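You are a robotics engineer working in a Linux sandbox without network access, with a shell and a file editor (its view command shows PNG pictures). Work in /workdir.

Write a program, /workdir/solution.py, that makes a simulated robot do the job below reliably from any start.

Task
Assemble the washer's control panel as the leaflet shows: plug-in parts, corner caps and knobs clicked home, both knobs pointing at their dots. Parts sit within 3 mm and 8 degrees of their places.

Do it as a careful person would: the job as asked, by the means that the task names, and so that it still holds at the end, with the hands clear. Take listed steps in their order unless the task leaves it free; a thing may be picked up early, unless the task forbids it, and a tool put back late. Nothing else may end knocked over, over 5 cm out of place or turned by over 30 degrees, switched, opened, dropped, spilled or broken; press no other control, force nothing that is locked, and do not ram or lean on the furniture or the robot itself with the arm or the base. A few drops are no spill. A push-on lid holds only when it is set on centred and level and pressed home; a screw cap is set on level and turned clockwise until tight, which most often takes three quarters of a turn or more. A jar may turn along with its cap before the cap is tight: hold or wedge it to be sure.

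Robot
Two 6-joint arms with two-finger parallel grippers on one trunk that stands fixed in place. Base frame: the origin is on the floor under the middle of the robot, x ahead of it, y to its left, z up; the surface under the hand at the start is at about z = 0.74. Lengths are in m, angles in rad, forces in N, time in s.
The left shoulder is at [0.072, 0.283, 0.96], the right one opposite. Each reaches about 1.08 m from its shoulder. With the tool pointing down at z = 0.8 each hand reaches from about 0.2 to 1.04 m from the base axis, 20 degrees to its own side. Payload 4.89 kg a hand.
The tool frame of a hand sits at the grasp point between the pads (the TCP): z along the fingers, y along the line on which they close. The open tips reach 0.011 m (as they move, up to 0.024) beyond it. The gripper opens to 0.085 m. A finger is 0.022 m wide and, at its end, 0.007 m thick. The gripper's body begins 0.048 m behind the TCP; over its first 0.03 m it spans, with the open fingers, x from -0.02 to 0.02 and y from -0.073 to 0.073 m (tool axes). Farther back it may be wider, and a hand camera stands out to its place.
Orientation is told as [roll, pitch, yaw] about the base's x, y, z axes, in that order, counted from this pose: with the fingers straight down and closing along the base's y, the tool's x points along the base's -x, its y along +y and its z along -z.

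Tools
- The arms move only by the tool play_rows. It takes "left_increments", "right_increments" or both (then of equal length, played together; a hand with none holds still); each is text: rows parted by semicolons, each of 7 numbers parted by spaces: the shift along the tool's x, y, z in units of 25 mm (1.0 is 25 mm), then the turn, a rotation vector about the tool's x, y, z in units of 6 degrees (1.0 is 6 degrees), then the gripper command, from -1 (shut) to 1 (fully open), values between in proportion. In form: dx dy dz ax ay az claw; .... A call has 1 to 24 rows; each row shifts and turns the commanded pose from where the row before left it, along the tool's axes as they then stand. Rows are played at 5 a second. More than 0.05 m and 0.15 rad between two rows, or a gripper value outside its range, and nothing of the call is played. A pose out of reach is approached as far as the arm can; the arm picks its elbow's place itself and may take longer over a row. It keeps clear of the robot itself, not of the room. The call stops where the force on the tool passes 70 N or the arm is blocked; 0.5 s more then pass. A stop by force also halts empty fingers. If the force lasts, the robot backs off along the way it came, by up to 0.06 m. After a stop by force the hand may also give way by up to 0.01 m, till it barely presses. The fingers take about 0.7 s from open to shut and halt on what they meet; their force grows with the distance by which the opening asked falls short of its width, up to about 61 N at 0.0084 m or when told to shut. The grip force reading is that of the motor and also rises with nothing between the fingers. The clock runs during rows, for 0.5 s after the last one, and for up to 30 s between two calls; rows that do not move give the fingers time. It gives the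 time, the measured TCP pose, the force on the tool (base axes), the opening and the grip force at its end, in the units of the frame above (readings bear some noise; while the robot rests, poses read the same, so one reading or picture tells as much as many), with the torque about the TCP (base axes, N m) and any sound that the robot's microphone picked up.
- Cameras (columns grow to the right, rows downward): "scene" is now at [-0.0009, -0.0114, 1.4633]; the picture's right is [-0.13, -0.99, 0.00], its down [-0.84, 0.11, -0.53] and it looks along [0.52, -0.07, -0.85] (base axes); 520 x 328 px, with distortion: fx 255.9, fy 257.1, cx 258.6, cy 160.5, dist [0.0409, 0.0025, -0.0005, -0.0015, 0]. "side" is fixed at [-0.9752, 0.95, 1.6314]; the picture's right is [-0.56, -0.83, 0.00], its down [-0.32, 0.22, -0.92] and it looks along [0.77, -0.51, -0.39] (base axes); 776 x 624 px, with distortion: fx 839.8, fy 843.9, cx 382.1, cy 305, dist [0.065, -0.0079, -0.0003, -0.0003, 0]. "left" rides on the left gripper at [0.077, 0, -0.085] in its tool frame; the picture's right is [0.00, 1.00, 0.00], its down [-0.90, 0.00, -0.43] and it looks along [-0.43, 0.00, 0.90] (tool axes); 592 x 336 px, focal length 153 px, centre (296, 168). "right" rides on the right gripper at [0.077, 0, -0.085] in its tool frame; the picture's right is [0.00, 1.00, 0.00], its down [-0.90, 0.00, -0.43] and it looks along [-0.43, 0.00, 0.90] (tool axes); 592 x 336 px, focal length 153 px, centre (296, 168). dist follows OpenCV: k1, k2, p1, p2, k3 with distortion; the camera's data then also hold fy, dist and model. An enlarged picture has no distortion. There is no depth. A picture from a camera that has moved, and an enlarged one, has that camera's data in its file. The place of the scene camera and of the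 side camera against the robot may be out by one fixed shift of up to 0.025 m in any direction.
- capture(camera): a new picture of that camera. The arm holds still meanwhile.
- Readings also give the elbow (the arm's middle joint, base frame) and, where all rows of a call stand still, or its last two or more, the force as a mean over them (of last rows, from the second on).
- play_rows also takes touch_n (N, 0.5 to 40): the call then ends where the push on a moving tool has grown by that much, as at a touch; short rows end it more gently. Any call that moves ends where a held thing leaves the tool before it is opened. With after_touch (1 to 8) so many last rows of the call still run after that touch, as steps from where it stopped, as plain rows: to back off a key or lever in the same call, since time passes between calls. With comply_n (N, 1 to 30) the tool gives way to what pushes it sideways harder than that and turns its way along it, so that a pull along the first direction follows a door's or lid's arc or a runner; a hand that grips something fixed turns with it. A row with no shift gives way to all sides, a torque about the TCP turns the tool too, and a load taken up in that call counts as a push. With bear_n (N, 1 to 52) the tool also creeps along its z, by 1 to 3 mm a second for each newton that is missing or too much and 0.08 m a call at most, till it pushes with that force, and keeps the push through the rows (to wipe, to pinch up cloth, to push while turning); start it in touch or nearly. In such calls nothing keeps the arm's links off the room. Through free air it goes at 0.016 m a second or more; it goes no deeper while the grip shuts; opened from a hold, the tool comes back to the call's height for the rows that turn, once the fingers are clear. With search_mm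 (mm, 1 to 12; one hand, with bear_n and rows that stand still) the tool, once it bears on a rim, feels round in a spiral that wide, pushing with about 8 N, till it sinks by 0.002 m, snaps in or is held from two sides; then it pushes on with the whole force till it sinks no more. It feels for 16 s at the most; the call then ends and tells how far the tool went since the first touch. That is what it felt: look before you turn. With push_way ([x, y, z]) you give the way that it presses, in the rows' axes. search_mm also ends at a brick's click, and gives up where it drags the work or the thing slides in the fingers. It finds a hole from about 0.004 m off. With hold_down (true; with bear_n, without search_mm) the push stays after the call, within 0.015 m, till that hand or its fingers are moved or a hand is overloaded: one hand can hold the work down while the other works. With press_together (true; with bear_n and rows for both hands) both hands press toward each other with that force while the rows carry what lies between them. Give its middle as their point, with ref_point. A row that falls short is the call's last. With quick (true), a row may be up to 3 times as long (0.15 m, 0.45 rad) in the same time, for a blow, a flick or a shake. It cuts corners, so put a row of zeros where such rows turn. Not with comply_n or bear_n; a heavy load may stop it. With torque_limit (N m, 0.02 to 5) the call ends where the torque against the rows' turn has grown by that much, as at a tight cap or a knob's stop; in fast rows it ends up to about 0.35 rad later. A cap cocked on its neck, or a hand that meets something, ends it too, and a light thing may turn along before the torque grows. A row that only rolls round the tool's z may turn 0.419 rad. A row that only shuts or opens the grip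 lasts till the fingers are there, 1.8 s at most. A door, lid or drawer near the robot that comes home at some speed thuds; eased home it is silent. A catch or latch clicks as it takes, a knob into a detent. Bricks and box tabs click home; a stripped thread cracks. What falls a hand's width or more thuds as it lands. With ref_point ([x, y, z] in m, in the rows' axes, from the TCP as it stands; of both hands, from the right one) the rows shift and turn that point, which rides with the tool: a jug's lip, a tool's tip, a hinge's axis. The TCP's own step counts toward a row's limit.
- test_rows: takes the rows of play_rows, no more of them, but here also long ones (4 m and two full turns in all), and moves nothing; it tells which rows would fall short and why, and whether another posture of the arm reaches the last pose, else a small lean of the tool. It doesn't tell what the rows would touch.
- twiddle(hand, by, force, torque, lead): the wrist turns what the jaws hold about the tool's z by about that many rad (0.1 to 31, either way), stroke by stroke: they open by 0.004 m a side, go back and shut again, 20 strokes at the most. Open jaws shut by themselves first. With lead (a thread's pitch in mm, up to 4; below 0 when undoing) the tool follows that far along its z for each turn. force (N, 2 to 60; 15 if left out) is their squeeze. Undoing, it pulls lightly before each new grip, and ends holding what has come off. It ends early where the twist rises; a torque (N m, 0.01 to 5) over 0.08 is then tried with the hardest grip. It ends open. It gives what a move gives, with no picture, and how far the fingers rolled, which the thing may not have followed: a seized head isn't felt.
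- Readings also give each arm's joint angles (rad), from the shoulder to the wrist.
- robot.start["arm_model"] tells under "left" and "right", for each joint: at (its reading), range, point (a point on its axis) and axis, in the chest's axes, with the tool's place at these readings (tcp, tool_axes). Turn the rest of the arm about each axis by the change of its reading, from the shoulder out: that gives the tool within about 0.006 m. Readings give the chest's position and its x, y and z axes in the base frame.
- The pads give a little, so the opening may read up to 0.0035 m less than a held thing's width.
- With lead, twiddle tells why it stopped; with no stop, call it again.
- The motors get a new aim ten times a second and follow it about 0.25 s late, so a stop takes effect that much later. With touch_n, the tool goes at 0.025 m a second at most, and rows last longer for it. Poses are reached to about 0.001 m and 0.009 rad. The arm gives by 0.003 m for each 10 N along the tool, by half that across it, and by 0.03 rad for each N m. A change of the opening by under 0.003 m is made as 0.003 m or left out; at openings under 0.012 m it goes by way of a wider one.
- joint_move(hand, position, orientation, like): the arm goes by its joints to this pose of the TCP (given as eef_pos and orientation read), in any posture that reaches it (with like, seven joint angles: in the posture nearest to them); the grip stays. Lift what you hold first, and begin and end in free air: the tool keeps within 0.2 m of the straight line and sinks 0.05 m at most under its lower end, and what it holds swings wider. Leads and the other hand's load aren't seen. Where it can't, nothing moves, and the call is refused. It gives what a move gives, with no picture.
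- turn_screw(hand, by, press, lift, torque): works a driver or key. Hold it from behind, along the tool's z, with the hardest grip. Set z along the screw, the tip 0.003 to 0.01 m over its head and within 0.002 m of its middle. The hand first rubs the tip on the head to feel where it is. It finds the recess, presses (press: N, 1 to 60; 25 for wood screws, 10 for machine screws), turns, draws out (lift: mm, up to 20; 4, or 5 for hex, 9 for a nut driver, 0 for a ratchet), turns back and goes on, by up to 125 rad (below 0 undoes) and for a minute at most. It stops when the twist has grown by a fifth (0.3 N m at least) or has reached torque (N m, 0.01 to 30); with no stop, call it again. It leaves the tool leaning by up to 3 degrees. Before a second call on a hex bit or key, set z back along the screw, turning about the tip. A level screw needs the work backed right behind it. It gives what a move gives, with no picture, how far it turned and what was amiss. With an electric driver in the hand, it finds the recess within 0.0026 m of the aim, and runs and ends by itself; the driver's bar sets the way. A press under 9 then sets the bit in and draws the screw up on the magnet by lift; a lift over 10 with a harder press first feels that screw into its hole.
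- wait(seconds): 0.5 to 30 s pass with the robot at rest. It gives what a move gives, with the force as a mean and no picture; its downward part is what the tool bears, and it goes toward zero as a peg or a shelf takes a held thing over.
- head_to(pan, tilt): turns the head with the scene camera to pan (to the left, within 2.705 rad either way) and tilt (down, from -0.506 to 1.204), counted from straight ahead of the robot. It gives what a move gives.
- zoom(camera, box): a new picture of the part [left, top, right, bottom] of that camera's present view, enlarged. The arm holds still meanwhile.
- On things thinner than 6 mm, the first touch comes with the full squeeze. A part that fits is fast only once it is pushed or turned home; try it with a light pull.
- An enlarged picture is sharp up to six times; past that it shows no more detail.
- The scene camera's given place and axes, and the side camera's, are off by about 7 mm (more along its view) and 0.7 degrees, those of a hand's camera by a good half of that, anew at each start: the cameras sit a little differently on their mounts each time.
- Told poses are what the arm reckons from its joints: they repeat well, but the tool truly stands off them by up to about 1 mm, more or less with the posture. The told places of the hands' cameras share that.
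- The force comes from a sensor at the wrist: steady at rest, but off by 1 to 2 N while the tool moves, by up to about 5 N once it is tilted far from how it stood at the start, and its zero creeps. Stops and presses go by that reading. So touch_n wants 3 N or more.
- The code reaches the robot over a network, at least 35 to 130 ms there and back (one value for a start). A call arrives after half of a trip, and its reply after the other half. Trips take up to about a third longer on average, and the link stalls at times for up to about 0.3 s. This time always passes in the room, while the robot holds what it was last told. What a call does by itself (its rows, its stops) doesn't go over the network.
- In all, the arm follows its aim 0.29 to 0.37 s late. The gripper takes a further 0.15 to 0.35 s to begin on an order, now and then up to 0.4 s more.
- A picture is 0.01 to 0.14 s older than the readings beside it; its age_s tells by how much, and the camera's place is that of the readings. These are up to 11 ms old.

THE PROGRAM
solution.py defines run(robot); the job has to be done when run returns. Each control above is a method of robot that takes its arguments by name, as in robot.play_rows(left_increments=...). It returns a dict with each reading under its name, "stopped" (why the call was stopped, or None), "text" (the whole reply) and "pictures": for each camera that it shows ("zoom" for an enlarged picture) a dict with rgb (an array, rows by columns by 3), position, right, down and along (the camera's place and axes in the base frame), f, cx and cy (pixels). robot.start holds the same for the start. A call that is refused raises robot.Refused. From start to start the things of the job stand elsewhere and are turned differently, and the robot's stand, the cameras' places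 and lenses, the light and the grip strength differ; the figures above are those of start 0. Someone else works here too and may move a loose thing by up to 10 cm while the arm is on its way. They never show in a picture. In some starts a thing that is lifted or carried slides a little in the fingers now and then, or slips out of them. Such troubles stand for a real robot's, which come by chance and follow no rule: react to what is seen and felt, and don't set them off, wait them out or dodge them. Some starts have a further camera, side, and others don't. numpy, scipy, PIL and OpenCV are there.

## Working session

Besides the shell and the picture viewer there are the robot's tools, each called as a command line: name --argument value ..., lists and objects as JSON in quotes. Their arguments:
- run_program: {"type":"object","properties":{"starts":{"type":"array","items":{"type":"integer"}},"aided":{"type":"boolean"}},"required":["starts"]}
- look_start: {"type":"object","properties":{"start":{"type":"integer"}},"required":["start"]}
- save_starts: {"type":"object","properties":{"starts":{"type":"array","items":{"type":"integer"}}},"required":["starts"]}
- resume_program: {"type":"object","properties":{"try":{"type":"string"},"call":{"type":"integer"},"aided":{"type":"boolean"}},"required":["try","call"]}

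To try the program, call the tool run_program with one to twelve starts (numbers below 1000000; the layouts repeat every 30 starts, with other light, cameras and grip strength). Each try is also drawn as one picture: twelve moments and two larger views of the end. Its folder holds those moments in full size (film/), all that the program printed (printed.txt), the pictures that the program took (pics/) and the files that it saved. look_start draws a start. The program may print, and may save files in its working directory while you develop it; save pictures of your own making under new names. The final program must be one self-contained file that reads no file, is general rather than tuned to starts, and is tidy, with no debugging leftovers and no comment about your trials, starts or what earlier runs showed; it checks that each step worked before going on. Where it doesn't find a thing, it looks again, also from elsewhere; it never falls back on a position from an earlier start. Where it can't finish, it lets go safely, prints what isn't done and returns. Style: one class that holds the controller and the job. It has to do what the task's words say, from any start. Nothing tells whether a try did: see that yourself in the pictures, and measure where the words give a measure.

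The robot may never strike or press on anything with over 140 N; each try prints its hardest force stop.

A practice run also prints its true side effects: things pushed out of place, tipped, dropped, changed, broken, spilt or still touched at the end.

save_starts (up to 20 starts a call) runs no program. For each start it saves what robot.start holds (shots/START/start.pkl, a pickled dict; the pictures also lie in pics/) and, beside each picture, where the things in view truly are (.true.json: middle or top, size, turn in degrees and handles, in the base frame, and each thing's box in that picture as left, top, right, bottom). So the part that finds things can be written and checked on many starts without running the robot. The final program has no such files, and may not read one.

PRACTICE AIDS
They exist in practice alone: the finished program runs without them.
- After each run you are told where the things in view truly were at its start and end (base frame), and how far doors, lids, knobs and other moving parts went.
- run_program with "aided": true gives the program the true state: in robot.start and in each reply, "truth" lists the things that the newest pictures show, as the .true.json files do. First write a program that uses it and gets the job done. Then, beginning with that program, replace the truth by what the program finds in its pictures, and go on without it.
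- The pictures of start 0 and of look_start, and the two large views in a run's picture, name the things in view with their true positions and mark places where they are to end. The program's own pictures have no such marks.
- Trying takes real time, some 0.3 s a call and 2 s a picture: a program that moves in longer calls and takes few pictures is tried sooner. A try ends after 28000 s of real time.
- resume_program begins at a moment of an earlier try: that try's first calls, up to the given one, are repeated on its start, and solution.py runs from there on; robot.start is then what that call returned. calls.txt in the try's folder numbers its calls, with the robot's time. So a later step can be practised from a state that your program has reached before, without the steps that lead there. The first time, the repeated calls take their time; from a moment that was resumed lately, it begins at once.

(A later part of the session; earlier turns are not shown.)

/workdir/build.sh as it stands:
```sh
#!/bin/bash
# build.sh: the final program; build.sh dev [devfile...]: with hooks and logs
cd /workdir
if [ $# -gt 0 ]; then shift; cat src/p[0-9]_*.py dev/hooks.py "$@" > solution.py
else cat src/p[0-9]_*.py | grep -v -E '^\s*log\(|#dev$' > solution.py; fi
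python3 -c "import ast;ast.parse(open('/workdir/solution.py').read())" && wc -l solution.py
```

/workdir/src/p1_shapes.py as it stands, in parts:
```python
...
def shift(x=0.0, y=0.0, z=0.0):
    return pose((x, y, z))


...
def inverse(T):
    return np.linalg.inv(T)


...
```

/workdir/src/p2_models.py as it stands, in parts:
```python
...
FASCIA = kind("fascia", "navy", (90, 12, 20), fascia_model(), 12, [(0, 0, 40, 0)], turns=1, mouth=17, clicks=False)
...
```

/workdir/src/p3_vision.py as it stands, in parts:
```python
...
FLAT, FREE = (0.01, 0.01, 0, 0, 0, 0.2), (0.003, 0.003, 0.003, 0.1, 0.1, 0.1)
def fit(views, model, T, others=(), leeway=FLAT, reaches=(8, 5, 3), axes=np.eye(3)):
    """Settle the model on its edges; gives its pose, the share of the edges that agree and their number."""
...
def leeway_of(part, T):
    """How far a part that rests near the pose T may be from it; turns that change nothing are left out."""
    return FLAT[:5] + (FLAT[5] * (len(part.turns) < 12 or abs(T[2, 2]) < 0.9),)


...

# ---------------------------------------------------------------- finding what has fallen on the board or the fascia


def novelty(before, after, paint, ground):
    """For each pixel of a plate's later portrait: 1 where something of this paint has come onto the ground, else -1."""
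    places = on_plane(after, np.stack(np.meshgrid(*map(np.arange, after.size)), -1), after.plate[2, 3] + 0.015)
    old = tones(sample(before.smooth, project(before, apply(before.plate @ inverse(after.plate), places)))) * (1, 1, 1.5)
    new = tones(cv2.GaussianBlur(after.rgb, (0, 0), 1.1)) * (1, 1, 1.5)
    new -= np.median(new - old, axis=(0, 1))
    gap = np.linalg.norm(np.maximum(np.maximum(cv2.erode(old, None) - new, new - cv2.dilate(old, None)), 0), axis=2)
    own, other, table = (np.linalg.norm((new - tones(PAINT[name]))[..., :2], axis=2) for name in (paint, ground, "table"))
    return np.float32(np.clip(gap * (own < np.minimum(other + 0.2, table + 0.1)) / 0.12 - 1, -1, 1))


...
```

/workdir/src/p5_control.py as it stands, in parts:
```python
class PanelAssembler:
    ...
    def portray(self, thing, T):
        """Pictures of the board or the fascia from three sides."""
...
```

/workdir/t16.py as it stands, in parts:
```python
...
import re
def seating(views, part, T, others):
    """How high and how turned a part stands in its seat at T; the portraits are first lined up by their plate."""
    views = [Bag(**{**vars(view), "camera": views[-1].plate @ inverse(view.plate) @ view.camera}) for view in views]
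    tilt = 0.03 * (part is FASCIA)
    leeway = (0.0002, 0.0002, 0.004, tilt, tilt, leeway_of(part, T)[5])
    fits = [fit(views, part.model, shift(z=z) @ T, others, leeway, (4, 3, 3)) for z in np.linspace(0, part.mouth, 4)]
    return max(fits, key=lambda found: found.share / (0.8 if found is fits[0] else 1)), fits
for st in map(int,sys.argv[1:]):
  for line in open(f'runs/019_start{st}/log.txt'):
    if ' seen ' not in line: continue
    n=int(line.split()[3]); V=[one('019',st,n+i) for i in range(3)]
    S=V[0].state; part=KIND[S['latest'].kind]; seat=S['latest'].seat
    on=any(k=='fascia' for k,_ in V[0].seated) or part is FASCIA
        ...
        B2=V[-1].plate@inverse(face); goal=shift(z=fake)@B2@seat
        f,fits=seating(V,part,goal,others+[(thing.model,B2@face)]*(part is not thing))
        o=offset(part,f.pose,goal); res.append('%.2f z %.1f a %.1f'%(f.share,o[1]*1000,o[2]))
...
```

```bash
cd /workdir && sed -n 250,470p src/p6_job.py; cat dev/hooks.py; cat dv.py
```

```text
    def sight_board(self, view):
        """Measure the board afresh."""
        thing, seat = self.face()
        others = self.models(but=thing) + ([(self.load.kind.model, view.tool @ self.load.held)] if self.load else [])
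        T = self.board @ seat
        found = refit(view, thing.model, T, others)
        log('board', view.n, round(float(found.share), 2), found.count, show(inverse(T) @ found.pose))
        if found.share < 0.3 and found.count >= 40:
            raise RuntimeError("the board is no longer where it was")
        if found.count >= 40:
            self.board = found.pose @ inverse(seat)

    def sight_load(self, view, touching=False):
        """Measure how the part sits in the fingers. One picture cannot tell a shift across the hand from one along it:
        a touch settles its height, and in the air it is taken to slide downwards."""
        move, part = self.load, self.load.kind
        leeway = (0.003 * touching, 0.001, 0.004 * (not touching), 0.005, 0.02, 0.03 * (len(part.turns) < 12))
        fits = [fit([view], part.model, view.tool @ shift(z=slid) @ move.held, self.models(), leeway, (14, 8, 4, 3),
                    view.tool[:3, :3]) for slid in ((0.0,) if touching else (0.0, 0.004, 0.008))]
        found = max(fits, key=lambda each: each.share / (0.85 if each is fits[0] else 1))
        log('load', view.n, [round(float(f.share), 2) for f in fits], found.count, show(pose((inverse(view.tool) @ found.pose - move.held)[:3, 3], turn_of(inverse(view.tool) @ found.pose @ inverse(move.held)))))
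        if found.share < 0.25:
            raise RuntimeError("it has turned in the fingers")
        move.held = inverse(view.tool) @ found.pose

    def over_seat(self, height=0.0):
        return shift(z=height) @ self.board @ self.latest.seat

    def height(self):
        """How far the held part is above its seat."""
        return (self.tool(self.load.hand) @ self.load.held - self.over_seat())[2, 3]

    def sight_both(self, touching=False):
        """Measure the held part and the board in one picture; gives the part's pose."""
        move = self.load
        view = self.look(move.hand, self.over_seat(self.height() / 2)[:3, 3], move.kind.radius + 0.02)
        self.sight_load(view, touching)
        if move.kind is not FASCIA:
            self.sight_board(view)
        log('off', show(inverse(self.over_seat()) @ view.tool @ move.held))
        return view.tool @ move.held

    def push(self, force, stride=2 * MM):
        """Press the part down; says whether it has gone home."""
        hand = self.load.hand
        self.lower(hand, max(self.height(), 0.0) + 0.005 + force * 0.6 * MM, force, stride)
        log('  push', force, show(inverse(self.over_seat()) @ self.tool(hand) @ self.load.held), self.now[hand + '_contact_force'], self.now[hand + '_grip_width'])
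        return self.clicked or (not self.load.kind.clicks and self.height() < 1.5 * MM)

    def enter(self):
        """Line the part up by sight and press it into the mouth of its seat; where it stands on the rim, look again
        or feel for the opening. Says whether it is in."""
        move = self.load
        hand, part, hover = move.hand, move.kind, move.kind.mouth + 0.005
        for last in (False, False, True):
            self.move(hand, self.over_seat(hover) @ inverse(move.held))
            for _ in range(4):
                if self.trim(hand, self.sight_both(), self.over_seat(hover)):
                    break
            home, rim = self.push(4), max(self.height() - 0.5 * MM, part.mouth - 2.5 * MM)
            if home or self.push(12) or self.push(20) or self.height() < rim:
                return True
            if self.height() > part.mouth + 0.008:
                return False
            move.held = shift(z=self.height() - part.mouth) @ move.held
            miss = np.linalg.norm((self.sight_both(touching=True) - self.over_seat())[:2, 3])
            if last or miss < 1.2 * MM:
                self.play(hand, [self.aim[hand]] * 2, bear_n=12, search_mm=3)
                log('  search', [l for l in self.now['text'].split('\n') if l.startswith('the ')], self.now[hand + '_contact_force'], show(inverse(self.over_seat()) @ self.tool(hand) @ move.held))
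                if self.clicked or self.push(20) or self.height() < part.mouth - 0.8 * MM:
                    return True
        return False

    def insert(self):
        """Bring the part over its seat and press it home. The fascia hides the board, so it waits aside at first."""
        move, self.clicked = self.load, False
        hand, part = move.hand, move.kind
        over = self.over_seat(max(self.cruise - self.over_seat()[2, 3], part.mouth + 0.02)) @ inverse(move.held)
        aside = [shift(x) @ over for x in (-0.12, 0.12) if part is FASCIA]
        self.travel(hand, next((T for T in aside if self.route(hand, T)), over))
        self.sight_load(self.look(hand, middle_of(part, self.tool(hand) @ move.held), part.radius + 0.008))
        self.sight_board(self.look(hand, self.over_seat()[:3, 3], max(part.radius, 0.07)))
        if aside:
            self.move(hand, self.over_seat(self.height()) @ inverse(move.held))
        if not self.enter():
            raise RuntimeError("it would not go in")
        if part.clicks and not self.clicked and not self.push(30):
            self.push(40, 4 * MM)
        self.let_go(hand)
        if part.clicks and not self.clicked:
            self.tamp()
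        self.confirm()

    def tamp(self):
        """Press the part of the latest move, which stands in the mouth of its seat, home with the shut fingertips."""
        move, self.latest.tamped = self.latest, True
        hand, part = move.hand, move.kind
        tool = self.over_seat() @ inverse(move.held)
        tool[:3, 3] = self.over_seat(part.size[2] + tip_reach(0.0))[:3, 3]
        self.travel(hand, shift(z=part.mouth + 0.015) @ tool)
        self.grip(hand, 0.0)
        self.lower(hand, part.mouth + 0.02, 8)
        if part.clicks:
            self.lower(hand, part.mouth + 0.025, 40, 4 * MM)
        log('tamp', self.clicked, (self.tool(hand) - tool)[2, 3], self.now[hand + '_contact_force'])
        self.move(hand, shift(z=0.04) @ tool)

    def confirm(self):
        """See that the part of the latest move sits in its seat."""
        part, seat = self.latest.kind, self.latest.seat
        thing, face = (FASCIA, seat) if part is FASCIA else self.face()
        views = self.portray(thing, self.board @ face)
        board = views[-1].plate @ inverse(face)
        found = seating(views, part, board @ seat, self.models(but=thing) + [(thing.model, board @ face)] * (part is not thing))
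        _, above, turned = offset(part, found.pose, board @ seat)
        log('seen', views[0].n, len(views), show(inverse(self.board) @ board), round(float(found.share), 2), show(inverse(board @ seat) @ found.pose))
        if found.share < 0.25 or above > 2.5 * MM or turned > 6:
            raise RuntimeError("it does not sit right")
        self.board, self.portraits[thing.paint] = board, views
        self.seated.append(Bag(kind=part, seat=seat))

    # ------------------------------------------------------------ the job

    def prepare(self):
        self.find_board()
        self.find_leaflet()
        for hand in ("right", "left"):
            self.calibrate(hand)
            log(hand, 'board', show(self.board), 'mount', show(self.mount[hand]))
        self.survey(self.lookouts())
        log('fascia', self.fascia is not None and show(self.fascia), 'leaflet', self.leaflet is not None and show(self.leaflet))
        for thing, T in ((FASCIA, self.fascia), (BOARD, self.board)):
            if T is not None:
                self.portraits[thing.paint] = self.portray(thing, T)

    def advance(self, part, T, odd=False):
        """Bring the part that lies at T a move nearer to its seat."""
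        if not odd:
            self.ground.append(apply(T, part.cloud))
        move = self.latest = self.plan(part, T, odd)
        log('PLAN', part.name, move.style, move.hand, show(T), '->', show(move.goal), 'score %.1f' % (move.score * 1000), 'w %.1f +%.1f' % (move.width * 1000, move.slack * 1000))
        if move.seat is None or abs(T[2, 3] - TABLE_Z) < 3 * MM or self.haven is None:
            self.haven = move.goal if move.seat is None else T
        self.pick(move)
        if move.seat is None:
            self.put_down()
        else:
            self.insert()

    def recover(self, part, stubborn):
        """After a setback: put back what is held, and see where the board and the part are now. A part that lies on
        the board or the fascia is taken off, and so is a stubborn one from its place on the table."""
        hand, move = self.active, self.latest
        place = np.r_[self.tool(hand)[:2, 3], TABLE_Z]
        if self.load:
            self.put_down()
        elif self.opening[hand] == 0:
            self.let_go(hand)
        self.find_board()
        self.survey([place])
        T, blob = self.find_fallen(part), stubborn and part is not FASCIA and self.likeliest(part, self.loose)
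        if T is None and blob:
            T = self.inspect(part, blob.place)
        if T is None:
            return
        if move and move.kind is part and move.seat is not None and not hasattr(move, "tamped"):
            aside, above, turned = offset(part, T, self.over_seat())
            if aside < 1.5 * MM and above < part.mouth + 1.5 * MM and turned < 6:
                self.tamp()
                return self.confirm()
        self.advance(part, T, odd=part is not FASCIA)

    def do_step(self, step):
        """Seat all parts of one step; one that keeps giving trouble waits for the others. Says whether all sit."""
        efforts, upset = {part.name: 0 for part in step}, None
        while any(self.vacant(part) for part in step) and max(efforts.values()) < 24:
            part = upset or min((part for part in step if self.vacant(part)), key=lambda part: efforts[part.name] // 7)
            efforts[part.name], seated = efforts[part.name] + 1, len(self.seated)
            try:
                if upset:
                    self.recover(part, stubborn=efforts[part.name] > 4)
                else:
                    self.advance(part, self.find(part))
                upset = None
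            except (RuntimeError, self.robot.Refused) as trouble:
                log('TROUBLE', part.name, trouble)
                print(f"{part.name}: {trouble}")
                efforts[part.name], upset = efforts[part.name] + 3 * ("not found" in str(trouble)), part
            if len(self.seated) > seated:
                efforts[part.name] = 0
        return not any(self.vacant(part) for part in step)

    def build(self):
        self.prepare()
        for step in STEPS:
            if not self.do_step(step):
                break

    def withdraw(self):
        """Set down what is still held and take both hands clear."""
        if self.load:
            hand = self.load.hand
            self.lower(hand, 0.3, 3.0)
            self.let_go(hand)
        for hand in self.base:
            self.park(hand)

    def assemble(self):
        for stage in (self.build, self.withdraw):
            try:
                stage()
            except (RuntimeError, self.robot.Refused) as trouble:
                log('STOP', trouble)
                print(f"Stopped: {trouble}")
        missing = [part.name for part in KINDS for _ in self.vacant(part)]
        print("Not done: " + ", ".join(missing) if missing else "The panel is assembled.")


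def run(robot):
    PanelAssembler(robot).assemble()


# ---- development hooks (never part of the final program)
import pickle, sys, time, traceback
_look = PanelAssembler.look
_count = [0]
_calls = [0]
_job = [None]
class _Counting:
    def __init__(self, robot): self._r = robot
    def __getattr__(self, name):
        f = getattr(self._r, name)
        if name in ('start', 'Refused'): return f
        def call(*a, **k):
            _calls[0] += 1
            r = f(*a, **k)
            j = _job[0]
            if name == 'play_rows' and j is not None:
                hand = 'left' if 'left_increments' in k else 'right'
                with open('motion.txt', 'a') as o:
                    A = j.aim[hand] @ DOWN  # (aim before the call)
                    print(_calls[0], r['clock'], hand, *np.round(A[:3, 3], 5), *np.round(Rotation.from_matrix(A[:3, :3]).as_euler('xyz'), 4), *r[hand + '_eef_pos'], *r[hand + '_orientation'],
                          *r[hand + '_contact_force'], r[hand + '_grip_width'], int(bool(r['stopped'])), file=o)
            return r
        return call
def _named(x):
    if isinstance(x, Bag) and 'kind' in vars(x): return Bag(**{**vars(x), 'kind': x.kind.name})
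    if isinstance(x, list): return [_named(y) for y in x]
    return x
def _unnamed(x):
    if isinstance(x, Bag) and 'kind' in vars(x): return Bag(**{**vars(x), 'kind': next(k for k in KINDS if k.name == x.kind)})
    if isinstance(x, list): return [_unnamed(y) for y in x]
    return x
def restore(robot, folder, n):
    """The job as it stood at view n of an earlier try."""
    job = PanelAssembler.__new__(PanelAssembler)
    d = pickle.load(open('/workdir/runs/%s/v%03d.pkl' % (folder, n), 'rb'))
    vars(job).update({k: _unnamed(v) for k, v in d['state'].items()})
    def old(n, plate, stand):
        d = pickle.load(open('/workdir/runs/%s/v%03d.pkl' % (folder, n), 'rb')); rgb = d['rgb'].astype(np.float32)
        return Bag(n=n, plate=plate, stand=stand, hand=d['hand'], camera=d['camera'], tool=d['tool'], f=d['f'], centre=d['centre'], rgb=rgb,
                   smooth=cv2.GaussianBlur(rgb, (0, 0), 0.8), size=np.array(rgb.shape[1::-1]), fingers=(finger_model(d['width']), d['tool']))
    job.portraits = {k: [old(*v) for v in vs] for k, vs in job.portraits.items()}
    if job.load: job.latest = job.load
    job.robot = _Counting(robot); _job[0] = job; _calls[0] = d['call']; _count[0] = n + 1
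    return job
def _saving_look(self, hand, *a, **k):
    view = _look(self, hand, *a, **k)
    view.n = _count[0]
    caller = '/'.join(f.name for f in traceback.extract_stack()[-4:-1])
    state = {k: _named(v) for k, v in vars(self).items() if k not in ('robot', 'portraits')}
    state['portraits'] = {k: [(v.n, v.plate, v.stand) for v in vs] for k, vs in self.portraits.items()}
    state['now'] = {k: v for k, v in self.now.items() if k != 'pictures'}
    pickle.dump(dict(rgb=view.rgb.astype(np.uint8), camera=view.camera, tool=view.tool, f=view.f, centre=view.centre, hand=hand,
                     width=self.now[hand + '_grip_width'], tag=caller, board=self.board, leaflet=self.leaflet, clock=self.now['clock'],
                     load=self.load and (self.load.kind.name, self.load.held), seated=[(p.kind.name, p.seat) for p in self.seated],
                     state=state, call=_calls[0]),
                open('v%03d.pkl' % _count[0], 'wb'))
    _count[0] += 1
    return view
PanelAssembler.look = _saving_look
def show(T):
    return '%s %s' % (np.round(T[:3, 3] * 1000, 1), np.round(np.degrees(turn_of(T)), 1))
_init = PanelAssembler.__init__
def _init2(self, robot):
    _job[0] = self; _init(self, _Counting(robot))
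PanelAssembler.__init__ = _init2
def log(*a):
    with open('log.txt', 'a') as f: print('%6.1f c%d' % (_job[0].now['clock'], _calls[0]), *a, file=f)
# offline helpers
import sys, pickle, glob
exec(open('/workdir/src/p1_shapes.py').read())
import os
if os.path.exists('/workdir/src/p2_models.py'): exec(open('/workdir/src/p2_models.py').read())
exec(open('/workdir/src/p3_vision.py').read())
exec(open('/workdir/src/p4_arm.py').read())
from pk import load, show
from mont import mont
def mkview(p, mount=np.zeros(6), gain=1.0):
    C=np.eye(4); C[:3,:3]=Rotation.from_matrix(np.array([p['right'],p['down'],p['along']]).T).as_matrix(); C[:3,3]=p['position']
    rgb=p['rgb'].astype(np.float32)*np.float32(gain)
    return Bag(fingers=([],np.eye(4)),tool=C@inverse(LENS),told=C,camera=C@pose(mount[:3],mount[3:6]),f=p['f'],centre=np.array([p['cx'],p['cy']])-0.5,rgb=rgb,smooth=cv2.GaussianBlur(rgb,(0,0),0.8),size=np.array(rgb.shape[1::-1]))
def draw(view, items, k=2, gain=1.3):
    im=cv2.resize(np.clip(view.rgb[...,::-1]*gain,0,255).astype(np.uint8),None,fx=k,fy=k,interpolation=cv2.INTER_CUBIC)
    for model,T,others in items:
        e=outline(view,model,T,others,4.0)
        if not len(e.points): continue
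        match(e,T,3); ok=(np.abs(misses(e,T))<1.3)&(e.weight>0.5)
        for p,o in zip(project(view,apply(T,e.points)),ok):
            cv2.circle(im,tuple(np.int32(((p+0.5)*k-0.5)*16)),14,(0,255,0) if o else (255,0,255),-1,cv2.LINE_AA,4)
    return im
def views(run, start=None):
    out=[]
    for f in sorted(glob.glob(f'/workdir/runs/{run}_start{start if start is not None else "*"}/v[0-9]*.pkl')):
        d=pickle.load(open(f,'rb')); rgb=d.pop('rgb').astype(np.float32)
        out.append(Bag(**d,rgb=rgb,smooth=cv2.GaussianBlur(rgb,(0,0),0.8),size=np.array(rgb.shape[1::-1]),fingers=(finger_model(d['width']),d['tool']),n=int(f[-7:-4]),file=f))
    return out
def bgr(v,gain=1.0,text=None):
    im=np.clip(v.rgb[...,::-1]*gain,0,255).astype(np.uint8).copy()
    cv2.putText(im,text or f"{v.n} {v.hand[0]} {v.tag[-30:]}",(3,14),0,0.5,(0,255,255),1); return im
KIND={k.name:k for k in KINDS}
def showT(T): return '%s %s' % (np.round(T[:3, 3] * 1000, 1), np.round(np.degrees(turn_of(T)), 1))
def load_job(run, start, n):
    """A job object (without a robot) as it stood at view n."""
    g = {}
    exec(open('/workdir/solution.py').read(), g)
    g['log'] = lambda *a: print(*a)
    class R: Refused = Exception
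    job = g['restore'](R(), f'{run}_start{start}', n)
    return g, job
def one(run,start,n):
    f=f'/workdir/runs/{run}_start{start}/v{n:03d}.pkl'
    d=pickle.load(open(f,'rb')); rgb=d.pop('rgb').astype(np.float32)
    return Bag(**d,rgb=rgb,smooth=cv2.GaussianBlur(rgb,(0,0),0.8),size=np.array(rgb.shape[1::-1]),fingers=(finger_model(d['width']),d['tool']),n=n,file=f)
def grid(ims,cols=2,path='v/a.png'):
    ims=list(ims)
    while len(ims)%cols: ims.append(ims[0]*0)
    cv2.imwrite('/workdir/'+path,np.vstack([np.hstack(ims[i:i+cols]) for i in range(0,len(ims),cols)]))
log=lambda *a: None
```

```bash
cd /workdir && python3 - <<'E'
s=open('src/p3_vision.py').read()
new='''def seating(views, part, T, others):
    """The fit of a part that should be in its seat at T, but may stand higher. Portraits of the plate that holds it
    are first lined up by that plate."""
    leeway = FREE
    if part is not FASCIA:
        views = [Bag(**{**vars(view), "camera": views[-1].plate @ inverse(view.plate) @ view.camera}) for view in views]
        leeway = (0.0002, 0.0002, 0.004, 0, 0, leeway_of(part, T)[5])
    fits = [fit(views, part.model, shift(z=z) @ T, others, leeway, (4, 3, 3)) for z in np.linspace(0, part.mouth, 4)]
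    return max(fits, key=lambda found: found.share / (0.8 if found is fits[0] else 1))


def novelty('''
s=s.replace("def novelty(",new,1)
s=s.replace("# ---------------------------------------------------------------- finding what has fallen on the board or the fascia","# ---------------------------------------------------------------- portraits of the board and the fascia")
open('src/p3_vision.py','w').write(s)
t=open('t16.py').read()
t=t[:t.index('def seating')]+t[t.index('for st in map'):]
t=t.replace('f,fits=seating','f=seating').replace("    on=any","    if part is not FASCIA: continue\n    on=any")
open('t17.py','w').write(t)
E
python3 t17.py 32 36 37; grep -n "settle(\|route(" src/*.py
```

```text
32 fascia ['0.84 z 0.1 a 0.1', '0.84 z 5.0 a 0.5']
36 fascia ['0.73 z -0.0 a 0.4', '0.73 z 4.9 a 0.4']
37 fascia ['0.87 z 0.1 a 0.3', '0.87 z 5.1 a 0.3']
src/p5_control.py:93:    def route(self, hand, goal, start=None, load=None):
src/p5_control.py:110:        stations = self.route(hand, goal)
src/p5_control.py:119:            self.move(hand, *self.route(hand, rest) or [rest])
src/p5_control.py:153:                if room(base, T, boxes, points) > 0.015 and self.route(hand, T):
src/p6_job.py:101:                if self.route(before.hand, plate @ before.stand):
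src/p6_job.py:136:                        best = move if self.route(hand, goal @ inverse(held), grasp.tool, move) else best
src/p6_job.py:231:        goal = self.haven if self.route(move.hand, self.haven @ inverse(move.held)) else move.start
src/p6_job.py:329:        self.travel(hand, next((T for T in aside if self.route(hand, T)), over))
```

```bash
cd /workdir && python3 - <<'E'
s=open('src/p6_job.py').read()
s=s.replace("""        views = self.portray(thing, self.board @ face)
        board =""","""        views = self.portray(thing, self.board @ face)
        if not views:
            raise RuntimeError("its seat could not be seen")
        board =""")
open('src/p6_job.py','w').write(s)
E
./build.sh dev; rm -rf src_bak3; cp -r src src_bak3; nproc; free -g; df -h /workdir | tail -1; du -sh runs
```

```text
1685 solution.py
2
               total        used        free      shared  buff/cache   available
Mem:               3           0           3           0           0           3
Swap:              0           0           0
/dev/vda        252G  5.7G   76G   7% /
4.2G	runs
```

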